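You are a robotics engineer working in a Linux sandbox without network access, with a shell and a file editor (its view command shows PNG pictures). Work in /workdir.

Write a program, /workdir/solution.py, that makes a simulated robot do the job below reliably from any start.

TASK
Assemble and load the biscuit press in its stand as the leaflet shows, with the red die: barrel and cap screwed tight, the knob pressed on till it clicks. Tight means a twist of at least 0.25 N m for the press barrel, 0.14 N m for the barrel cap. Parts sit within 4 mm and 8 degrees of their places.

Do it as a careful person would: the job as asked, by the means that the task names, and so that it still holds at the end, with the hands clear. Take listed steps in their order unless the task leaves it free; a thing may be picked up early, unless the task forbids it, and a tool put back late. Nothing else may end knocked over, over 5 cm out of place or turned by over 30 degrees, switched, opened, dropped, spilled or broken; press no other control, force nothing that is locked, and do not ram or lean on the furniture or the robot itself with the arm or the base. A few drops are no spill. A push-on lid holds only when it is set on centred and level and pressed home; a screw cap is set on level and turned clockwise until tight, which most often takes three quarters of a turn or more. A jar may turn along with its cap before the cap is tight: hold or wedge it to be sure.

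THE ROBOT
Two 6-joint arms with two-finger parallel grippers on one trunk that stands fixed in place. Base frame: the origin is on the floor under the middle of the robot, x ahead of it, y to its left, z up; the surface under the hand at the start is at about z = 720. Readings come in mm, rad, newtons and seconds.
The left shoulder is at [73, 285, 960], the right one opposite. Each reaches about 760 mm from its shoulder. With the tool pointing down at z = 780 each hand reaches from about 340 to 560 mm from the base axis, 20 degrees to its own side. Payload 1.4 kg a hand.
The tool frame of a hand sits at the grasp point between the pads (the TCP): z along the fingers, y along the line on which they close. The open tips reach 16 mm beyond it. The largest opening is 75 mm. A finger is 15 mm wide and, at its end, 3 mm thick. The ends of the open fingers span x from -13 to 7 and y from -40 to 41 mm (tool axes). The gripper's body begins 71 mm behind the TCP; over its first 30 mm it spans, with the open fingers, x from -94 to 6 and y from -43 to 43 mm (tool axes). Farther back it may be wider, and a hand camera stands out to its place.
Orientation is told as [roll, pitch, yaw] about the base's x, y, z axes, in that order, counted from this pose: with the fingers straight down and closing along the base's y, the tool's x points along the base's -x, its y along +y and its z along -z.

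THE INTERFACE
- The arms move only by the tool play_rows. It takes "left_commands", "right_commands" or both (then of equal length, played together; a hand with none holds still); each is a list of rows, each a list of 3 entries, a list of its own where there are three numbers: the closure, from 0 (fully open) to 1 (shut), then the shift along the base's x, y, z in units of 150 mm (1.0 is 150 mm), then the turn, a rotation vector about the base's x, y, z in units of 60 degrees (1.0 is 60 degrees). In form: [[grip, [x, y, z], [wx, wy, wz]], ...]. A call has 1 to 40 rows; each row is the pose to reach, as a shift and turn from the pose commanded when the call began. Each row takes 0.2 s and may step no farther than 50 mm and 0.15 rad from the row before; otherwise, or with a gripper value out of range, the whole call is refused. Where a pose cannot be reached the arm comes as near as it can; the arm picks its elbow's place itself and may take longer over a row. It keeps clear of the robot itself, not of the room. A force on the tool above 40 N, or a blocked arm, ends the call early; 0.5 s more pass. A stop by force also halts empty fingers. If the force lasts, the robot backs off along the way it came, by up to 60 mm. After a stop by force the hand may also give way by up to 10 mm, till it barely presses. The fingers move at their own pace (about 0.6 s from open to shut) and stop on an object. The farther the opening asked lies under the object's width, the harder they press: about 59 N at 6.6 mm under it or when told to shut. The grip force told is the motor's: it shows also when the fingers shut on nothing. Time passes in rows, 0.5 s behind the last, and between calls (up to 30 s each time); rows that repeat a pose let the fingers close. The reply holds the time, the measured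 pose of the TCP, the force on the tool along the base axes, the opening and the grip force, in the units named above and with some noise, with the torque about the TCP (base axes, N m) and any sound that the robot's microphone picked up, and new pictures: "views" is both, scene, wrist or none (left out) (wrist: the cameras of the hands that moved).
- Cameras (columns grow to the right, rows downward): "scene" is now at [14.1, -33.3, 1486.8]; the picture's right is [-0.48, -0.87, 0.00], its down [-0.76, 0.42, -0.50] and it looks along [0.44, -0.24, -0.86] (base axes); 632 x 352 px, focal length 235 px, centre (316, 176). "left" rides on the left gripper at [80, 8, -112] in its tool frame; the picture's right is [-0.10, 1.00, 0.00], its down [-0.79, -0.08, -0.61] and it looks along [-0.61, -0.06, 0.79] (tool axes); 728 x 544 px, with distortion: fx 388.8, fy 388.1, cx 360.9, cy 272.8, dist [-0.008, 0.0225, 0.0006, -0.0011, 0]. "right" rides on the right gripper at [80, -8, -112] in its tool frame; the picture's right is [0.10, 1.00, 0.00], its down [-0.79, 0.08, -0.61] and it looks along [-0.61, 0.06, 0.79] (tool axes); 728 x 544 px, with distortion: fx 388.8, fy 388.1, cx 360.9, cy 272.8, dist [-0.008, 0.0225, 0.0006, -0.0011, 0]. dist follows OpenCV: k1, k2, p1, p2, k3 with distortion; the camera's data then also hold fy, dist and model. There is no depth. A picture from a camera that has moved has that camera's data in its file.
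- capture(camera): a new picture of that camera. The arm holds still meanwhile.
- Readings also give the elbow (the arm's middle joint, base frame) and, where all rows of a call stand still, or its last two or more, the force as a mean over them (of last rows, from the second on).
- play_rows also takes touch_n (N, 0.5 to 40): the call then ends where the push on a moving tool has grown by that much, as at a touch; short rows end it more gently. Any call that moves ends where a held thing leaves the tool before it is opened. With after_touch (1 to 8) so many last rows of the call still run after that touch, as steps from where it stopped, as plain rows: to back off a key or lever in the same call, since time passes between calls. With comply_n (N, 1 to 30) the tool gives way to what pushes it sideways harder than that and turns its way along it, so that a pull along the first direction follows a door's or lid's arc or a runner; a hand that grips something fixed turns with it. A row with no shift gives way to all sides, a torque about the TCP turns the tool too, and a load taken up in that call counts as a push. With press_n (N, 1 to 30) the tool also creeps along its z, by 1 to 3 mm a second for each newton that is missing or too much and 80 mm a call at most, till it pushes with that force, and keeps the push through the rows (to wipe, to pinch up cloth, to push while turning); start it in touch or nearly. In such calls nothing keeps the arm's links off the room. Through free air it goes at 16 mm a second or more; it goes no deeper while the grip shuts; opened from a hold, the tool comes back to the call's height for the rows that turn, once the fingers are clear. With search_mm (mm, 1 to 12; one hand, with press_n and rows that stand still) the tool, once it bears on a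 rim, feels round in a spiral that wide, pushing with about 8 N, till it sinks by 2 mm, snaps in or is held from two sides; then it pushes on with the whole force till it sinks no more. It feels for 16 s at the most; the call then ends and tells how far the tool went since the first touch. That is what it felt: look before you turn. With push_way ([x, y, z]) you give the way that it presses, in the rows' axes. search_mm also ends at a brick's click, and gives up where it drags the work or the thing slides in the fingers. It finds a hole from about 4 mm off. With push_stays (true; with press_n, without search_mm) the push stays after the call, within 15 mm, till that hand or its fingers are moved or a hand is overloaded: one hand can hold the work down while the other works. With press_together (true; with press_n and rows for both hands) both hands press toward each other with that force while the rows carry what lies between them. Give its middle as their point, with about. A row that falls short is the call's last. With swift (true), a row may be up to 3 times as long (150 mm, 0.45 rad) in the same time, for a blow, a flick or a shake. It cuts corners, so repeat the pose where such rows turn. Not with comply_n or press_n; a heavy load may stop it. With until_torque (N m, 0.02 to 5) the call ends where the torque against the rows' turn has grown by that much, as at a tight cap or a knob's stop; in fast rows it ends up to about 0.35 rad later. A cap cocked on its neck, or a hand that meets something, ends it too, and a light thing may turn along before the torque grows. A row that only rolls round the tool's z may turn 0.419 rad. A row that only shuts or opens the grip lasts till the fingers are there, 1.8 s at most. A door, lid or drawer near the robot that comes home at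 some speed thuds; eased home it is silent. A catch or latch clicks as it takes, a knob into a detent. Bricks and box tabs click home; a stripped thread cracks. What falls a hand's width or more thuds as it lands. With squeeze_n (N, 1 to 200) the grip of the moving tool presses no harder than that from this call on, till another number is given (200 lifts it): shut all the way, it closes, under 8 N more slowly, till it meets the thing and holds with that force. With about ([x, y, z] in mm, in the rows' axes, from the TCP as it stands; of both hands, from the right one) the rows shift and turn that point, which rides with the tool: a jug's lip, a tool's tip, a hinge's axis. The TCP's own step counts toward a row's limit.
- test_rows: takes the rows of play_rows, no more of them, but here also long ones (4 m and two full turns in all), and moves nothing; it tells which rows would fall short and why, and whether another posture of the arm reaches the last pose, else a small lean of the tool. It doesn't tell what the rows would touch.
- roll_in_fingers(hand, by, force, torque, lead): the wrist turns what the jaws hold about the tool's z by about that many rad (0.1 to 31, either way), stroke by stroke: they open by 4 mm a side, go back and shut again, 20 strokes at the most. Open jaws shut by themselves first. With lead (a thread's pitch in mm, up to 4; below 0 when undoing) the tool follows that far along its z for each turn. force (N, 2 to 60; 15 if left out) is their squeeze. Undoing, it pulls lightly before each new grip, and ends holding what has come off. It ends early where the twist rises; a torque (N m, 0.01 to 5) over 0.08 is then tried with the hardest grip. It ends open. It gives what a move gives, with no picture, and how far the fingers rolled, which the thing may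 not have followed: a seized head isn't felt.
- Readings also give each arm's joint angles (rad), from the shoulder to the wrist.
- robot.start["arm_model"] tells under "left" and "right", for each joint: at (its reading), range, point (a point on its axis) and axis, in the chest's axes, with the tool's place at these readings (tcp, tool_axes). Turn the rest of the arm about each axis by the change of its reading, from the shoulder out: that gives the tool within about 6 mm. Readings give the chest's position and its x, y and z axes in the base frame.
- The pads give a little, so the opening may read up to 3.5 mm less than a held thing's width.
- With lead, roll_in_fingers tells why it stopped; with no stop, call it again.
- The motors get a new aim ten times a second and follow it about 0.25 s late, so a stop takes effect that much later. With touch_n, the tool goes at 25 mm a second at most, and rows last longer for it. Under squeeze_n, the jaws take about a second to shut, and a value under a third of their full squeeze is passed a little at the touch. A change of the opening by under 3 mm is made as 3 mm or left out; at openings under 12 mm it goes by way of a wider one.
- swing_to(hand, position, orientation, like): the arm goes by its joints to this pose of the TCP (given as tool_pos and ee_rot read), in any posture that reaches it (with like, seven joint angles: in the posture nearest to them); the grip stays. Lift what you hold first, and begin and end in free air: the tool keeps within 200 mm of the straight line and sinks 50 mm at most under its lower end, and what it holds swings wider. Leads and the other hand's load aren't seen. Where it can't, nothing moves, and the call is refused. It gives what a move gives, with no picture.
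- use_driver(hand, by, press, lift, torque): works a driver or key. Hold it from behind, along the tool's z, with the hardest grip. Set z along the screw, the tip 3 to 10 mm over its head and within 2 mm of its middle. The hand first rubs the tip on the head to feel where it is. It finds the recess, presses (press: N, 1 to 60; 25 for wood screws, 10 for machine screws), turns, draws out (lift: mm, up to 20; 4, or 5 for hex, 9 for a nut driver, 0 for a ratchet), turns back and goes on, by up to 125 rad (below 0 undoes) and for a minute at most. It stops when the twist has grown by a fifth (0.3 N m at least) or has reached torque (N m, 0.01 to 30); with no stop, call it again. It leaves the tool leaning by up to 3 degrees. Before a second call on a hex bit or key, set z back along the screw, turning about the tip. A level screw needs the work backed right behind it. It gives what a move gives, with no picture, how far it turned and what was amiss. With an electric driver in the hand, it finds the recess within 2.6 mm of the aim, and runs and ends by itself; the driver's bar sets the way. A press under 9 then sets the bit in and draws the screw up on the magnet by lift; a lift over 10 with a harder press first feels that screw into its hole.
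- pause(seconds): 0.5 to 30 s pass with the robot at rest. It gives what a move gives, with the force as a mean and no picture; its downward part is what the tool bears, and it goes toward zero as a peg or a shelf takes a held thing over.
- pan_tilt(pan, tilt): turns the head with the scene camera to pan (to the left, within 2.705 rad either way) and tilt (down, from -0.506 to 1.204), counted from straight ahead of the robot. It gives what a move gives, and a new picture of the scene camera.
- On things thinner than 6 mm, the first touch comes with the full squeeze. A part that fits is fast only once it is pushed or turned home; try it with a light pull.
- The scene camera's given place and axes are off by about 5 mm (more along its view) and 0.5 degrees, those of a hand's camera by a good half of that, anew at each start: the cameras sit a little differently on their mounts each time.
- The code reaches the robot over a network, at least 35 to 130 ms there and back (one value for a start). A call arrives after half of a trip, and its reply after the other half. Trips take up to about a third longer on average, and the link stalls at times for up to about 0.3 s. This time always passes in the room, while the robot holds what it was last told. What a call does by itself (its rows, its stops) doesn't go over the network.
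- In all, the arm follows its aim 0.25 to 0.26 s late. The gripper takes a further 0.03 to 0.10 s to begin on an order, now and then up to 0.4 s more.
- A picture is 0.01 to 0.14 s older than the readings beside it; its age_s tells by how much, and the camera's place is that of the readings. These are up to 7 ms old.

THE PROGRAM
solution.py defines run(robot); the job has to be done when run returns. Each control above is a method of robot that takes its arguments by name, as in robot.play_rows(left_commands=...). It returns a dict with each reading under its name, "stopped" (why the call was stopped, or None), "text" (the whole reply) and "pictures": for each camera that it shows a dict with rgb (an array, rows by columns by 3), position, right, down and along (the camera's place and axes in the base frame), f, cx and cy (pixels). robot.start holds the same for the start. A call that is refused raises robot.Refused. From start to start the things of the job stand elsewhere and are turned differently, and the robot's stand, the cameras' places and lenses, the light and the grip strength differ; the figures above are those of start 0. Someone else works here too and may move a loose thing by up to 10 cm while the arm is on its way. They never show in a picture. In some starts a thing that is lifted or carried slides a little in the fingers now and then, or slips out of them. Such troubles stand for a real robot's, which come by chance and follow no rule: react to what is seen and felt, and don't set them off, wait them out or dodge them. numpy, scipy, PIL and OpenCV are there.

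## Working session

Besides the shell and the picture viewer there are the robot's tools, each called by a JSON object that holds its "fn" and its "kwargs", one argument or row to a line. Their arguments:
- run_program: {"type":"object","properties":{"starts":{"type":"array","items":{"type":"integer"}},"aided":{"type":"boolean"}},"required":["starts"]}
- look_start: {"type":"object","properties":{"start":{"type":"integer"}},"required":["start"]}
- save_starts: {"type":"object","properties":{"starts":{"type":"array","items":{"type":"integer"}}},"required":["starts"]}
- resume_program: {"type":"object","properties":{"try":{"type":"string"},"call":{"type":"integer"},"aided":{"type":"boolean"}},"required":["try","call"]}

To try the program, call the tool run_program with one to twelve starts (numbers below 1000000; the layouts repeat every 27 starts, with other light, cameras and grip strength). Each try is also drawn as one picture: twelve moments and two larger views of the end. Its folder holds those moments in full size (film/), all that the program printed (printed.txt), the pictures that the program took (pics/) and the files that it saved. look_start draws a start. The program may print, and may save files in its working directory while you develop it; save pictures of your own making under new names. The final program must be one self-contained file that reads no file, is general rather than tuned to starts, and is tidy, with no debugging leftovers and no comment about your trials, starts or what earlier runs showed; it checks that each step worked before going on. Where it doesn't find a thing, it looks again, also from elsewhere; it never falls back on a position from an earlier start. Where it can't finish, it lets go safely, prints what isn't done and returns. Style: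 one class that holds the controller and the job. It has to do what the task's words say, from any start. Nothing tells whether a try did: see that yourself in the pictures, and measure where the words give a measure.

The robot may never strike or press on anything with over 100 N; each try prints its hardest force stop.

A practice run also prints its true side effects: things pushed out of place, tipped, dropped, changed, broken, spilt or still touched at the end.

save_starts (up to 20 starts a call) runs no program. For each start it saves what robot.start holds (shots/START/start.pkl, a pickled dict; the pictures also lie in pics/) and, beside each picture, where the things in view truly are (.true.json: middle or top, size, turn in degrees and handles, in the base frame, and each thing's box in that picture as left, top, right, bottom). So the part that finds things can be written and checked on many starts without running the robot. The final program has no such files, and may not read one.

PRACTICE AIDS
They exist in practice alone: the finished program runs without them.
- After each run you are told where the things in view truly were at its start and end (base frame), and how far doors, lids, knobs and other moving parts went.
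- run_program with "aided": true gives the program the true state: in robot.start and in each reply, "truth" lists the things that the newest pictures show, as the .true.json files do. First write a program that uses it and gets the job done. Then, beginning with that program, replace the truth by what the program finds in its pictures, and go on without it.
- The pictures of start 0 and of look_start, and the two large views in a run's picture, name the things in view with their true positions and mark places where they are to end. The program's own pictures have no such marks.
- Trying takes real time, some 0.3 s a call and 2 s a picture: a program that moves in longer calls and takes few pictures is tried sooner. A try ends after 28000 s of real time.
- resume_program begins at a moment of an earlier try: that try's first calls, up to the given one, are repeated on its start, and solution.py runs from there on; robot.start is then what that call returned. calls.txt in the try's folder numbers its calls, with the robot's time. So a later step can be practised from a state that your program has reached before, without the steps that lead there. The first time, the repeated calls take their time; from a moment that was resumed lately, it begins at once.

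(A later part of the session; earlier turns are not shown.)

```bash
cd /workdir; wc -l dev/src/*.py; cat dev/ed.py
```

```text
   241 dev/src/1_geometry.py
   185 dev/src/2_models.py
   265 dev/src/3_vision.py
   270 dev/src/4_filter.py
   213 dev/src/5_finding.py
   197 dev/src/6_motion.py
   192 dev/src/7_planning.py
   531 dev/src/8_job.py
     4 dev/src/9_run.py
  2098 total
"ed(file, old, new) and defn(file, source of a def replacing the one of the same name)"
import re,glob
def path(n): return glob.glob('/workdir/dev/src/%s*.py'%n)[0]
def ed(n,old,new,count=1):
    p=path(n);s=open(p).read();assert s.count(old)>=1,('missing',old);assert count!=1 or s.count(old)==1,('many',old);open(p,'w').write(s.replace(old,new))
def span(s,name,ind):
    m=re.search(r'^%sdef %s\('%(ind,name),s,re.M)
    if not m: return None
    e=re.search(r'\n\n+(?= {0,%d}\S)|\n*\Z'%len(ind),s[m.start():]);return m.start(),m.start()+e.start()
def defn(src,after=None):
    src=src.strip('\n');ind,name=re.match(r'( *)def (\w+)',src).groups()
    for p in sorted(glob.glob('/workdir/dev/src/*.py')):
        s=open(p).read();sp=span(s,name,ind)
        if sp: open(p,'w').write(s[:sp[0]]+src+s[sp[1]:]);return
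    for p in sorted(glob.glob('/workdir/dev/src/*.py')):
        s=open(p).read();sp=after and span(s,after,ind)
        if sp: open(p,'w').write(s[:sp[1]]+('\n\n' if ind else '\n\n\n')+src+s[sp[1]:]);return
    raise KeyError(name)
def rm(name,ind='    '):
    for p in sorted(glob.glob('/workdir/dev/src/*.py')):
        s=open(p).read();sp=span(s,name,ind)
        if sp: open(p,'w').write(s[:sp[0]].rstrip('\n')+s[sp[1]:]);return
    raise KeyError(name)
```

```bash
cd /workdir/dev/src; cat 8_job.py
```

```text
    # ------------------------------------------------------------ handling

    def confirm(self, view, name, doubt):
        """Whether the newest picture shows a thing where it is believed to be, or within this further doubt."""
        if name in view.seen and not shows(view, name):
            self.loosen(name, doubt)
            if not self.measure(view, name) or not shows(view, name):
                self.loosen(name, -doubt)
        return shows(view, name)

    def inspect(self, hand, name):
        """Take a picture and measure how a part lies in the fingers."""
        self.loosen(name, grip_doubt(self.frames[name], 1.0, 2.0))
        view = self.look(hand)
        self.confirm(view, name, grip_doubt(self.frames[name], 5, 12))
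        return view

    def pick(self, name, plan):
        """Take a part as planned; False if it turns out to be elsewhere or is missed."""
        hand, part = plan.hand, JOB[name]
        grasp = inv(self.world(name)) @ plan.frame @ plan.grasp
        self.park(other_hand(hand))
        self.opening[hand] = open_width(name)
        planned = self.world(name) @ grasp
        self.travel(hand, planned @ slide(Z, -BACK_OFF))
        for back in (22, 0):
            view = self.look(hand)
            if not shows(view, name):
                self.tried.append(planned)
                self.disbelieve(name)
                return False
            goal = self.world(name) @ grasp
            if self.mistaken(view, name) or pose_gap(planned, goal) > 14:
                self.lift(hand, HOVER)
                return False
            self.tried += [goal] * (back > 0)
            self.glide(hand, goal @ slide(Z, -back), 12, touch_n=15)
        self.look(hand)
        goal = self.world(name) @ grasp
        self.settle(hand, goal, PAD, 1.2, 3)
        if not self.clasp(hand, name, part.squeeze):
            self.let_go(hand, name)
            return False
        self.take(hand, name, inv(self.world(hand)) @ goal @ inv(plan.grasp))
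        return True

    def clasp(self, hand, name, squeeze):
        """Shut the fingers; tells whether they have met something as wide as the part."""
        self.grip(hand, 0, squeeze_n=squeeze)
        width = self.note(self.robot.pause(seconds=0.5))[hand + "_gripper_width"]
        return JOB[name].width - 8 < width < JOB[name].width + 6

    def take(self, hand, name, frame):
        """Note a part as gripped at this pose in the tool, and lift it clear; the pads may have squared it."""
        height = HOVER if self.parents[name] == "board" else JOB[name].entries[0] + 10 - self.height(name)
        axis = frame[:3, 2] * (1, 0, 1) / norm(frame[::2, 2])
        square = pose(PAD) @ pose(turn=np.cross(frame[:3, 2], axis)) @ pose(-PAD) @ frame
        square[1, 3] = 0
        askew = twist(inv(square) @ frame)
        self.origin, self.setbacks = self.world(hand) @ frame, 0
        self.believe(name, square, grip_doubt(square, 1.2, 2.0) + np.outer(askew, askew), hand)
        self.lift(hand, height)
        self.inspect(hand, name)

    def release(self, hand, name):
        """Stop pushing and open the fingers."""
        self.droop[hand] = np.zeros(6)
        self.glide(hand, self.world(hand))
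        self.grip(hand, open_width(name))

    def let_go(self, hand, name, parent="board"):
        """Leave a part where it is and draw the hand away."""
        if self.held(hand):
            self.attach(name, parent, spread(1.5, 1.5))
        self.release(hand, name)
        self.lift(hand, BACK_OFF)

    def choose_spot(self, hand, name, wanted):
        """Where to put a held part down: at one of the wanted poses, else at a free one, else where it lay.

        The part leans a little if the hand has no room otherwise.
        """
        turns = spin(Z, np.arange(-4, 5) * 3 * DEG if name == "ring" else np.arange(72) * 5 * DEG)
        choices = filter(None, (wanted, self.rest_poses(name), [self.origin]))
        for spots, tilt in product(choices, np.array([0, 8, -8, 16, -16]) * DEG):
            flat = np.vstack([spot @ turns for spot in spots])
            leaning = flat @ spin(self.frames[name][1, :3], tilt)
            lowest = carry(np.array([flat, leaning]), MODELS[name].skin)[..., 2].min(-1)
            options = slide(Z, lowest[0] - lowest[1]) @ leaning
            tools = options @ inv(self.frames[name])
            cost = sum(self.strain(hand, slide(Z, height) @ tools, open_width(name), 16, [name]) for height in (4, 25))
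            if np.isfinite(cost.min()):
                return options[cost.argmin()]
        raise RuntimeError(f"there is no room to put the {name} down")

    def set_down(self, hand, name, wanted=()):
        """Put a held part down; it stays in the hand if something is in the way."""
        spot = self.choose_spot(hand, name, wanted)
        self.travel(hand, slide(Z, 20) @ spot @ inv(self.frames[name]))
        self.inspect(hand, name)
        self.settle(hand, slide(Z, 5) @ spot @ inv(self.frames[name]), self.frames[name][:3, 3], 1.5, 3)
        self.glide(hand, slide(Z, -3) @ spot @ inv(self.frames[name]), 3)
        centre, place = carry(np.array([self.world(name), spot]), MODELS[name].centre[None])[:, 0]
        if centre[2] > place[2] + 5.5:
            self.blocked.append(place)
            self.lift(hand, BACK_OFF)
            raise InterruptedError(f"the {name} did not come to rest")
        self.let_go(hand, name)
        self.loosen(name, self.resting_doubt(name, self.frames[name], 2, 3))
        self.look(hand)

    def fetch(self, name):
        """Take a part, and put it down again if the plan says so; one that seems out of reach is sought anew."""
        plan = self.plan(name)
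        if np.isfinite(plan.cost):
            if self.pick(name, plan) and plan.spots:
                self.set_down(plan.hand, name, plan.spots)
        elif self.doubted(name, self.frames[name]):
            raise RuntimeError(f"the {name} is out of reach")
        else:
            self.disbelieve(name)

    # ------------------------------------------------------------ fitting

    def height(self, name):
        """Height of a part's foot over the foot of its base."""
        return self.world(name)[2, 3] - self.world(JOB[name].base)[2, 3]

    def off_centre(self, name):
        """The level way from the axis of a part's base to the part's foot."""
        return (self.world(name) - self.seat(name, 0))[:3, 3] * (1, 1, 0)

    def aligned(self, name, height, turn):
        """The tool pose that holds a part upright over its base."""
        return self.seat(name, height) @ spin(Z, turn) @ inv(self.frames[name])

    def in_place(self, name):
        """Whether a part lies centred, level and deep enough in the press."""
        if self.parents[name] != "stand" or name == "knob" and not self.clicked:
            return False
        height = self.height(name)
        centre = carry(inv(self.seat(name, height)) @ self.world(name), MODELS[name].centre[None])[0]
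        return name == "dough" or (norm(centre[:2]) < 3.5 and lean(self.world(name)) < 6 * DEG
                                   and height < JOB[name].rest + 3)

    def expect_stand(self, view):
        """A picture must show the press. If little of it fits, the arm is doubted too; if nothing does, it is lost."""
        press = [name for name in view.seen if "stand" in (name, self.parents.get(name))]
        self.confirm(view, "stand", spread((3, 3, 0), (0, 0, 3)))
        if 2 * sum(shows(view, name) for name in press) < len(press):
            for j in range(6):
                self.loosen((view.camera[0], j), 0.3 * LINK_DOUBT[j])
            self.loosen("stand", spread((3, 3, 0), (0, 0, 1)))
            for name in sorted(press, key=lambda name: shows(view, name)):
                self.measure(view, name)
            if not any(shows(view, name) for name in press):
                self.lost.add("stand")
                raise InterruptedError("the stand has moved")

    def enter(self, hand, name, turn, entry):
        """Centre a part just over an opening and let it in, lifting it again while it meets the rim."""
        depth, trim = min(5, entry - self.release_height(name) + 1), np.zeros(3)
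        for count, offset in enumerate(PECKS):
            if name == "die" and self.release_height(name) > DIE_DEPTH:
                break
            self.settle(hand, pose(offset) @ self.aligned(name, entry + 4, turn), self.frames[name][:3, 3], 0.6)
            goal = pose(offset + trim) @ self.aligned(name, entry - depth, turn)
            self.glide(hand, goal, 2)
            if name in ("plunger", "knob"):
                self.bear(hand, goal, 3.0)
            trim -= 0.6 * (self.off_centre(name) - offset)
            if count % 2 and JOB[name].base in ("stand", "ring"):       # higher up, it would tip the press
                self.rub(hand, name, goal, entry - 0.45 * depth)
            # The die cannot be held deep enough for its height alone to tell that it is in.
            if self.height(name) < entry - 0.45 * depth and (name != "die" or norm(self.off_centre(name)) < DIE_PLAY):
                return True
            self.glide(hand, self.aligned(name, entry + 4, turn), 3)
            self.inspect(hand, name)
        return False

    def rub(self, hand, name, goal, height):
        """Take a part that rests on a rim round a tool pose, turning it to and fro, till it sinks below a height."""
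        turns = np.outer(np.sin(np.arange(24) * np.pi / 3), Z) * DEG
        circle = np.pad(np.c_[rings((1, 0), count=24), turns], ((1, 1), (0, 0)))
        for radius in RUBS:
            if self.height(name) >= height:
                self.steer(hand, goal @ self.frames[name] @ nudge(radius * circle) @ inv(self.frames[name]))

    def release_height(self, name):
        """How deep a held part is lowered; one that is left to drop goes as deep as the fingertips allow."""
        part = JOB[name]
        if name not in DROPPED:
            return part.release
        tips = np.insert(TIP_CORNERS + PAD[::2], 1, 0, 1)
        return part.release + part.tip - carry(inv(self.frames[name]), tips)[:, 2].min()

    def insert(self, hand, name):
        """Put a held part into the press; False if it has to be put down and taken anew."""
        part = JOB[name]
        turns = np.array([0, np.pi]) if name == "ring" else GRASP_TURNS
        holds = spin(Z, turns) @ inv(self.frames[name])
        brace, cost = min(((brace, self.seat_costs(hand, name, holds, brace)) for brace in self.braces(hand, name)),
                          key=lambda pair: pair[1].min())
        if not np.isfinite(cost.min()) or self.setbacks > 1:
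            return False
        if brace:
            self.brace(other_hand(hand), brace)
            if not self.clasp(self.bracing, "plunger", 60):
                return False
        turn = turns[cost.argmin()]
        self.travel(hand, self.aligned(name, part.entries[0] + HOVER, turn))
        above = self.inspect(hand, name)
        self.expect_stand(above)
        self.settle(hand, self.aligned(name, part.entries[0] + 7, turn), self.frames[name][:3, 3], 1.0, 2)
        fitted = ((shows(self.inspect(hand, name), name) or shows(above, name))
                  and all(self.enter(hand, name, turn, entry) for entry in part.entries)
                  and self.send_home(hand, name, self.aligned(name, self.release_height(name), turn)))
        if not fitted:
            self.glide(hand, self.aligned(name, part.entries[0] + HOVER, turn))
            return False
        self.let_go(hand, name, "stand")
        self.check_seat(hand, name, part.rest, turn)
        return True

    def send_home(self, hand, name, goal):
        """Lower a part that has entered to where it is let go; False if the knob does not click."""
        if name == "knob":
            return self.click_on(hand)
        if name == "plunger":
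            self.shove(hand, goal)
        else:
            self.glide(hand, goal, 3)
        if name == "ring":
            self.rub(hand, name, goal, JOB[name].rest + 4)
        return True

    def shove(self, hand, goal):
        """Move the tool up or down to a pose against the plunger's friction."""
        way = np.sign((self.world(hand) - goal)[2, 3])
        self.glide(hand, goal, 3)
        for force in np.arange(1.5, 11, 1.5):
            if way * (self.world(hand) - goal)[2, 3] > 1.3:
                self.bear(hand, goal, way * force)

    def click_on(self, hand):
        """Press the knob ever harder until it clicks, then lower the plunger with it; False if it does not."""
        self.sounds.clear()
        with suppress(InterruptedError):
            for force in np.arange(4, 38, 2.5):
                if self.sounds or not self.bear(hand, None, force):
                    break
        self.clicked = any(word in str(self.sounds) for word in ("click", "snap"))
        self.bear(hand)
        if self.clicked:
            self.believe("knob", self.frames["plunger"] @ slide(Z, JOB["knob"].seat), spread(0.5, 0.5), "stand")
            self.unbrace()
            self.slide_plunger(hand)
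        else:
            self.tried += [self.world(hand), self.world(self.bracing)]
        return self.clicked

    def brace(self, hand, brace):
        """Lay the fingers on the cap from the side."""
        self.park(other_hand(hand))
        self.opening[hand] = brace.opening
        self.travel(hand, slide(Z, 10) @ self.collar() @ brace.hold @ slide(Z, -BACK_OFF))
        self.bracing = hand
        for back in (35, 0):
            self.loosen("plunger", spread(0.3, 0.3))
            self.expect_stand(self.look(hand))
            goal = slide(Z, 8) @ self.collar() @ brace.hold @ slide(Z, -back)
            self.glide(hand, goal, 10)
            self.settle(hand, goal, BRACE_PAD, 1.5, 2)
        self.look(hand)
        self.settle(hand, slide(Z, 4) @ self.collar() @ brace.hold, BRACE_PAD, 0.7)
        self.bear(hand, self.collar() @ brace.hold, brace.force)

    def unbrace(self):
        """Take away the hand that lies on the cap, if one does."""
        hand, self.bracing = self.bracing, None
        if hand:
            self.release(hand, "knob")
            self.glide(hand, slide(Z, 8) @ self.world(hand) @ slide(Z, -BACK_OFF))
            self.park(hand)

    def plunger_offset(self):
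        """How far the plunger has to rise: clear of the dough for the knob, and back once that is on."""
        self.clicked &= self.parents["knob"] == "stand"
        if self.clicked:
            self.believe("plunger", self.frames["knob"] @ slide(Z, -JOB["knob"].seat), spread(0.3, 0.3), "stand")
        return (JOB["plunger"].seat if self.clicked else RAISED) - self.height("plunger")

    def slide_plunger(self, hand):
        """Move the gripped plunger by its offset."""
        start = self.world(hand)
        self.shove(hand, slide(Z, self.plunger_offset()) @ start)
        self.frames["plunger"] = slide(Z, (self.world(hand) - start)[2, 3]) @ self.frames["plunger"]

    def shift_plunger(self):
        """Take the plunger by its rod, or by the knob, and slide it to where it has to be."""
        name = "knob" if self.clicked else "plunger"
        hand, hold, brace = self.plan_shift(name)
        if brace:
            self.brace(other_hand(hand), brace)
        self.hover(hand, name, hold)
        self.expect_stand(self.look(hand))
        if self.reach_down(hand, name, hold, 40):
            self.slide_plunger(hand)
        self.let_go(hand, name)
        self.unbrace()
        self.check_seat(hand, name, JOB[name].seat if self.clicked else self.height(name))

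    def check_seat(self, hand, name, height, turn=0.0):
        """Look for a part that has been let go in the press; it counts as lost unless it shows there."""
        self.loosen("stand", spread((0.5, 0.5, 0), (0, 0, 0.5)))
        for roll in (None, 0.6, -0.6):
            expected = inv(self.world("stand")) @ self.seat(name, height) @ spin(Z, turn)
            self.believe(name, expected, spread((0.6, 0.6, 5 if name == "plunger" else 1.5), (0.5, 0.5, 1)), "stand")
            view = self.look(hand) if roll is None else self.look_at(hand, self.world(name)[:3, 3], 260, roll)
            if view and (self.loaded(view) if name == "dough" else self.confirm(view, name, spread((1.5, 1.5, 6), 6))):
                return True
        self.lost.add(name)
        return False

    def loaded(self, view):
        """Whether the mouth of the barrel shows the colour of the dough."""
        mouth = carry(self.relative(view.camera, "barrel")[0], rings((6, 100), (13, 100)))
        return sample(view.tints["yellow"] * view.free, project(view, mouth)[None]).mean() > 100

    def hover(self, hand, name, hold):
        """Bring an open hand over a part in the press."""
        self.park(other_hand(hand))
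        self.opening[hand] = open_width(name)
        self.travel(hand, self.seat(name, self.height(name) + HOVER) @ hold)

    def reach_down(self, hand, name, hold, squeeze):
        """Grip a part that is in the press."""
        goal = self.seat(name, self.height(name)) @ hold
        self.glide(hand, goal, 6)
        self.settle(hand, goal, PAD, 0.8, 3)
        return self.clasp(hand, name, squeeze)

    def screw(self, name):
        """Turn a part down its thread, stroke by stroke; True once it is tight at the bottom."""
        part, (hand, stroke) = JOB[name], self.plan_stroke(name)
        # The motors measure a twist well only while the wrist is not bent sideways.
        straight = stroke[abs(self.aim(hand, self.seat(name, part.seat) @ stroke[:-3])[:, 4]).argmin()]
        self.hover(hand, name, stroke[0])
        snug = False
        for _ in range(int(8 * 2 * np.pi / STROKE_STEP / len(stroke))):
            self.expect_stand(self.look(hand))
            axis, hold = self.seat(name, self.height(name)), straight if snug else stroke[0]
            if not self.reach_down(hand, name, hold, 60 if snug else 9):
                break
            stopped = self.tighten(hand, name) if snug else self.wind(hand, axis, stroke)
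            turned = bearing(inv(axis) @ self.world(hand) @ inv(hold))
            self.frames[name] = self.frames[name] @ slide(Z, -PITCH * turned / (2 * np.pi))
            self.loosen(name, spread((0.1, 0.1, 0.5), 0.1))
            self.loosen("stand", spread((0.5, 0.5, 0), (0, 0, 1)))
            self.release(hand, name)
            if snug and stopped:
                self.lift(hand, BACK_OFF)
                self.check_seat(hand, name, self.height(name))
                return self.in_place(name) and self.height(name) < (part.rest + part.seat) / 2
            snug = not snug and (stopped or self.height(name) < part.seat + 0.5)
            back = bearing(inv(axis) @ self.world(hand) @ inv(stroke[0])) - snug * bearing(straight @ inv(stroke[0]))
            turns = spin(Z, np.linspace(-back, 0, 12))
            self.follow(hand, self.aim(hand, axis @ turns @ (straight if snug else stroke[0])), 0.8)
        self.let_go(hand, name)
        return False

    def wind(self, hand, axis, stroke):
        """Take a lightly gripped part through one stroke; True if it resists on the way."""
        angles = np.arange(2 * len(stroke) - 1) * STROKE_STEP / 2
        sink = np.minimum(3, angles / DEG) + PITCH * angles / (2 * np.pi)
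        tools = axis @ slide(Z, -sink) @ spin(Z, -angles) @ stroke[0]
        return bool(self.steer(hand, tools, until_torque=0.2)["stopped"])

    def tighten(self, hand, name):
        """Twist a part ever harder while pressing the stand down; True once it stands a surely tight twist."""
        start, wanted = self.world(hand), TIGHT[name] + TWIST_MARGIN
        torque, turned, twists = wanted, 0.0, [0.0]
        for _ in range(14):
            if not self.bear(hand, None, 12.0, torque):
                self.bear(hand, None, 4.0, torque)
            twists.append(self.reply[hand + "_moment"][2])
            before, turned = turned, bearing(self.world(hand) @ inv(start))
            if turned - before < 0.6 * DEG and np.mean(twists[-2:]) > wanted:
                self.twists[name] = np.mean(twists[-2:])
                return True
            if turned > 15 * DEG:
                break
            torque = min(torque + np.clip(wanted + 0.08 - twists[-1], 0, 0.15), 2.5 * wanted)
        return False

    def push_stand(self, shift):
        """Push the stand at its base by about this shift; the board slides along."""
        hand, way, tool = self.plan_push(shift / norm(shift))
        grasp = inv(self.world("stand")) @ tool
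        self.park(other_hand(hand))
        self.opening[hand] = 0
        self.travel(hand, slide(Z, BACK_OFF) @ tool)
        self.expect_stand(self.look(hand))
        tool = self.world("stand") @ grasp
        self.glide(hand, tool, 8, touch_n=15)
        self.settle(hand, tool, TIP, 1.5, 2)
        self.lost.add("stand")
        pushed = max(self.plough(hand, tool, way, RUN_UP + min(shift @ way, LONGEST_PUSH)) - RUN_UP - 4, 0)
        self.glide(hand, slide(way, pushed - RUN_UP) @ tool, 6)
        self.lift(hand, BACK_OFF)
        self.lost.discard("stand")
        self.frames["board"] = slide(way, pushed) @ self.frames["board"]
        self.loosen("board", spread((6, 6, 0), (0, 0, 2.5)))
        self.loosen("stand", spread((2, 2, 0), (0, 0, 2)))
        self.opening[hand] = 75
        for roll in (0.6, -0.6):
            if view := self.look_at(hand, self.world("stand")[:3, 3], 330, roll):
                self.expect_stand(view)

    def bring_stand_near(self):
        """Push the stand toward the farther shoulder unless both hands reach it; True if they do."""
        place = self.world("stand")[:3, 3]
        gap = max(((shoulder(hand) - place) * (1, 1, 0) for hand in SIDE), key=norm)
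        if norm(gap) < BRACE_REACH:
            return True
        self.home = self.home or Record(stand=place, board=self.world("board"))
        self.push_stand(gap * (1 - (BRACE_REACH - 35) / norm(gap)))
        return False

    def put_stand_back(self):
        """Push the stand toward where it stood, aiming half a jump short; True once it is there."""
        self.refresh("stand")
        gap = (self.home.stand - self.world("stand")[:3, 3]) * (1, 1, 0)
        if norm(gap) < JUMP:
            return True
        self.push_stand(gap * (1 - JUMP / 2 / norm(gap)))
        return False

    # ------------------------------------------------------------ the job

    def recover(self, trouble):
        """After a stop: free the hands, and count what has left the fingers as lost."""
        print(f"Recovering from a stop: {trouble}.")
        self.note(self.robot.pause(seconds=1.5))
        self.unbrace()
        for hand in list(self.adrift):
            load = self.held(hand)
            if load and ("left the tool" in trouble or self.reply[hand + "_gripper_width"] < JOB[load].width - 8):
                self.attach(load, "board", spread(1, 1))
                self.lost.add(load)
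            if not self.held(hand):
                self.grip(hand, max(self.opening[hand], min(75, self.reply[hand + "_gripper_width"] + 25)))
            self.lift(hand, BACK_OFF)

    def secure(self, name):
        """Stand a part up that any jolt could set rolling off the board; True once it is safe."""
        self.refresh("stand", name)
        if self.parents[name] in SIDE:
            self.set_down(self.parents[name], name)
        elif precarious(name, self.frames[name]):
            self.fetch(name)
        else:
            return True
        return False

    def advance(self, name):
        """Take the next step that brings a part to its place; True once it is there and fast."""
        self.refresh("stand", JOB[name].base, name)
        hand = self.parents[name]
        if name == "knob" and hand == "board" and not self.bring_stand_near():
            return False
        if hand in SIDE:
            fitted = self.insert(hand, name)
            self.unbrace()
            if not fitted:
                self.set_down(hand, name)
                self.lost |= {"plunger"} if name == "knob" else set()
        elif name == "knob" and abs(self.plunger_offset()) > 3:
            self.shift_plunger()
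        elif self.in_place(name):
            return name not in TIGHT or self.screw(name)
        else:
            self.fetch(name)
        return False

    def persist(self, step, *args):
        """Repeat a step until it reports success, recovering from stops on the way."""
        trouble = None
        for _ in range(ATTEMPTS):
            try:
                if trouble:
                    self.recover(trouble)
                trouble = None
                if step(*args):
                    return
            except InterruptedError as stop:
                trouble = str(stop)
        raise RuntimeError(trouble or "it failed at every attempt")

    def withdraw(self):
        """Put down what the hands still hold, let go of the press and take the hands away."""
        self.unbrace()
        for hand in SIDE:
            if load := self.held(hand):
                self.set_down(hand, load)
            elif self.opening[hand] == 0:
                self.grip(hand, 75)
                self.lift(hand, BACK_OFF)
            self.park(hand)
        return True

    def run(self):
        """Do the job; whatever goes wrong, end with the hands clear and say what is left."""
        to_do = list(JOB)
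        try:
            self.persist(self.survey)
            self.persist(self.secure, "barrel")
            while to_do:
                self.persist(self.advance, to_do[0])
                to_do.pop(0)
            if self.home:
                self.persist(self.put_stand_back)
            twists = ", ".join(f"the {name} stood {torque:.2f} N m" for name, torque in self.twists.items())
            print(f"The press is assembled and loaded: {twists}, and the knob clicked.")
        except Exception as trouble:
            undone = f"fitting the {', '.join(to_do)}" if to_do else "putting the stand back"
            print(f"Not done: {undone} ({trouble}).")
        try:
            self.persist(self.withdraw)
        except Exception as trouble:
            print(f"The hands could not be taken clear ({trouble}).")
```

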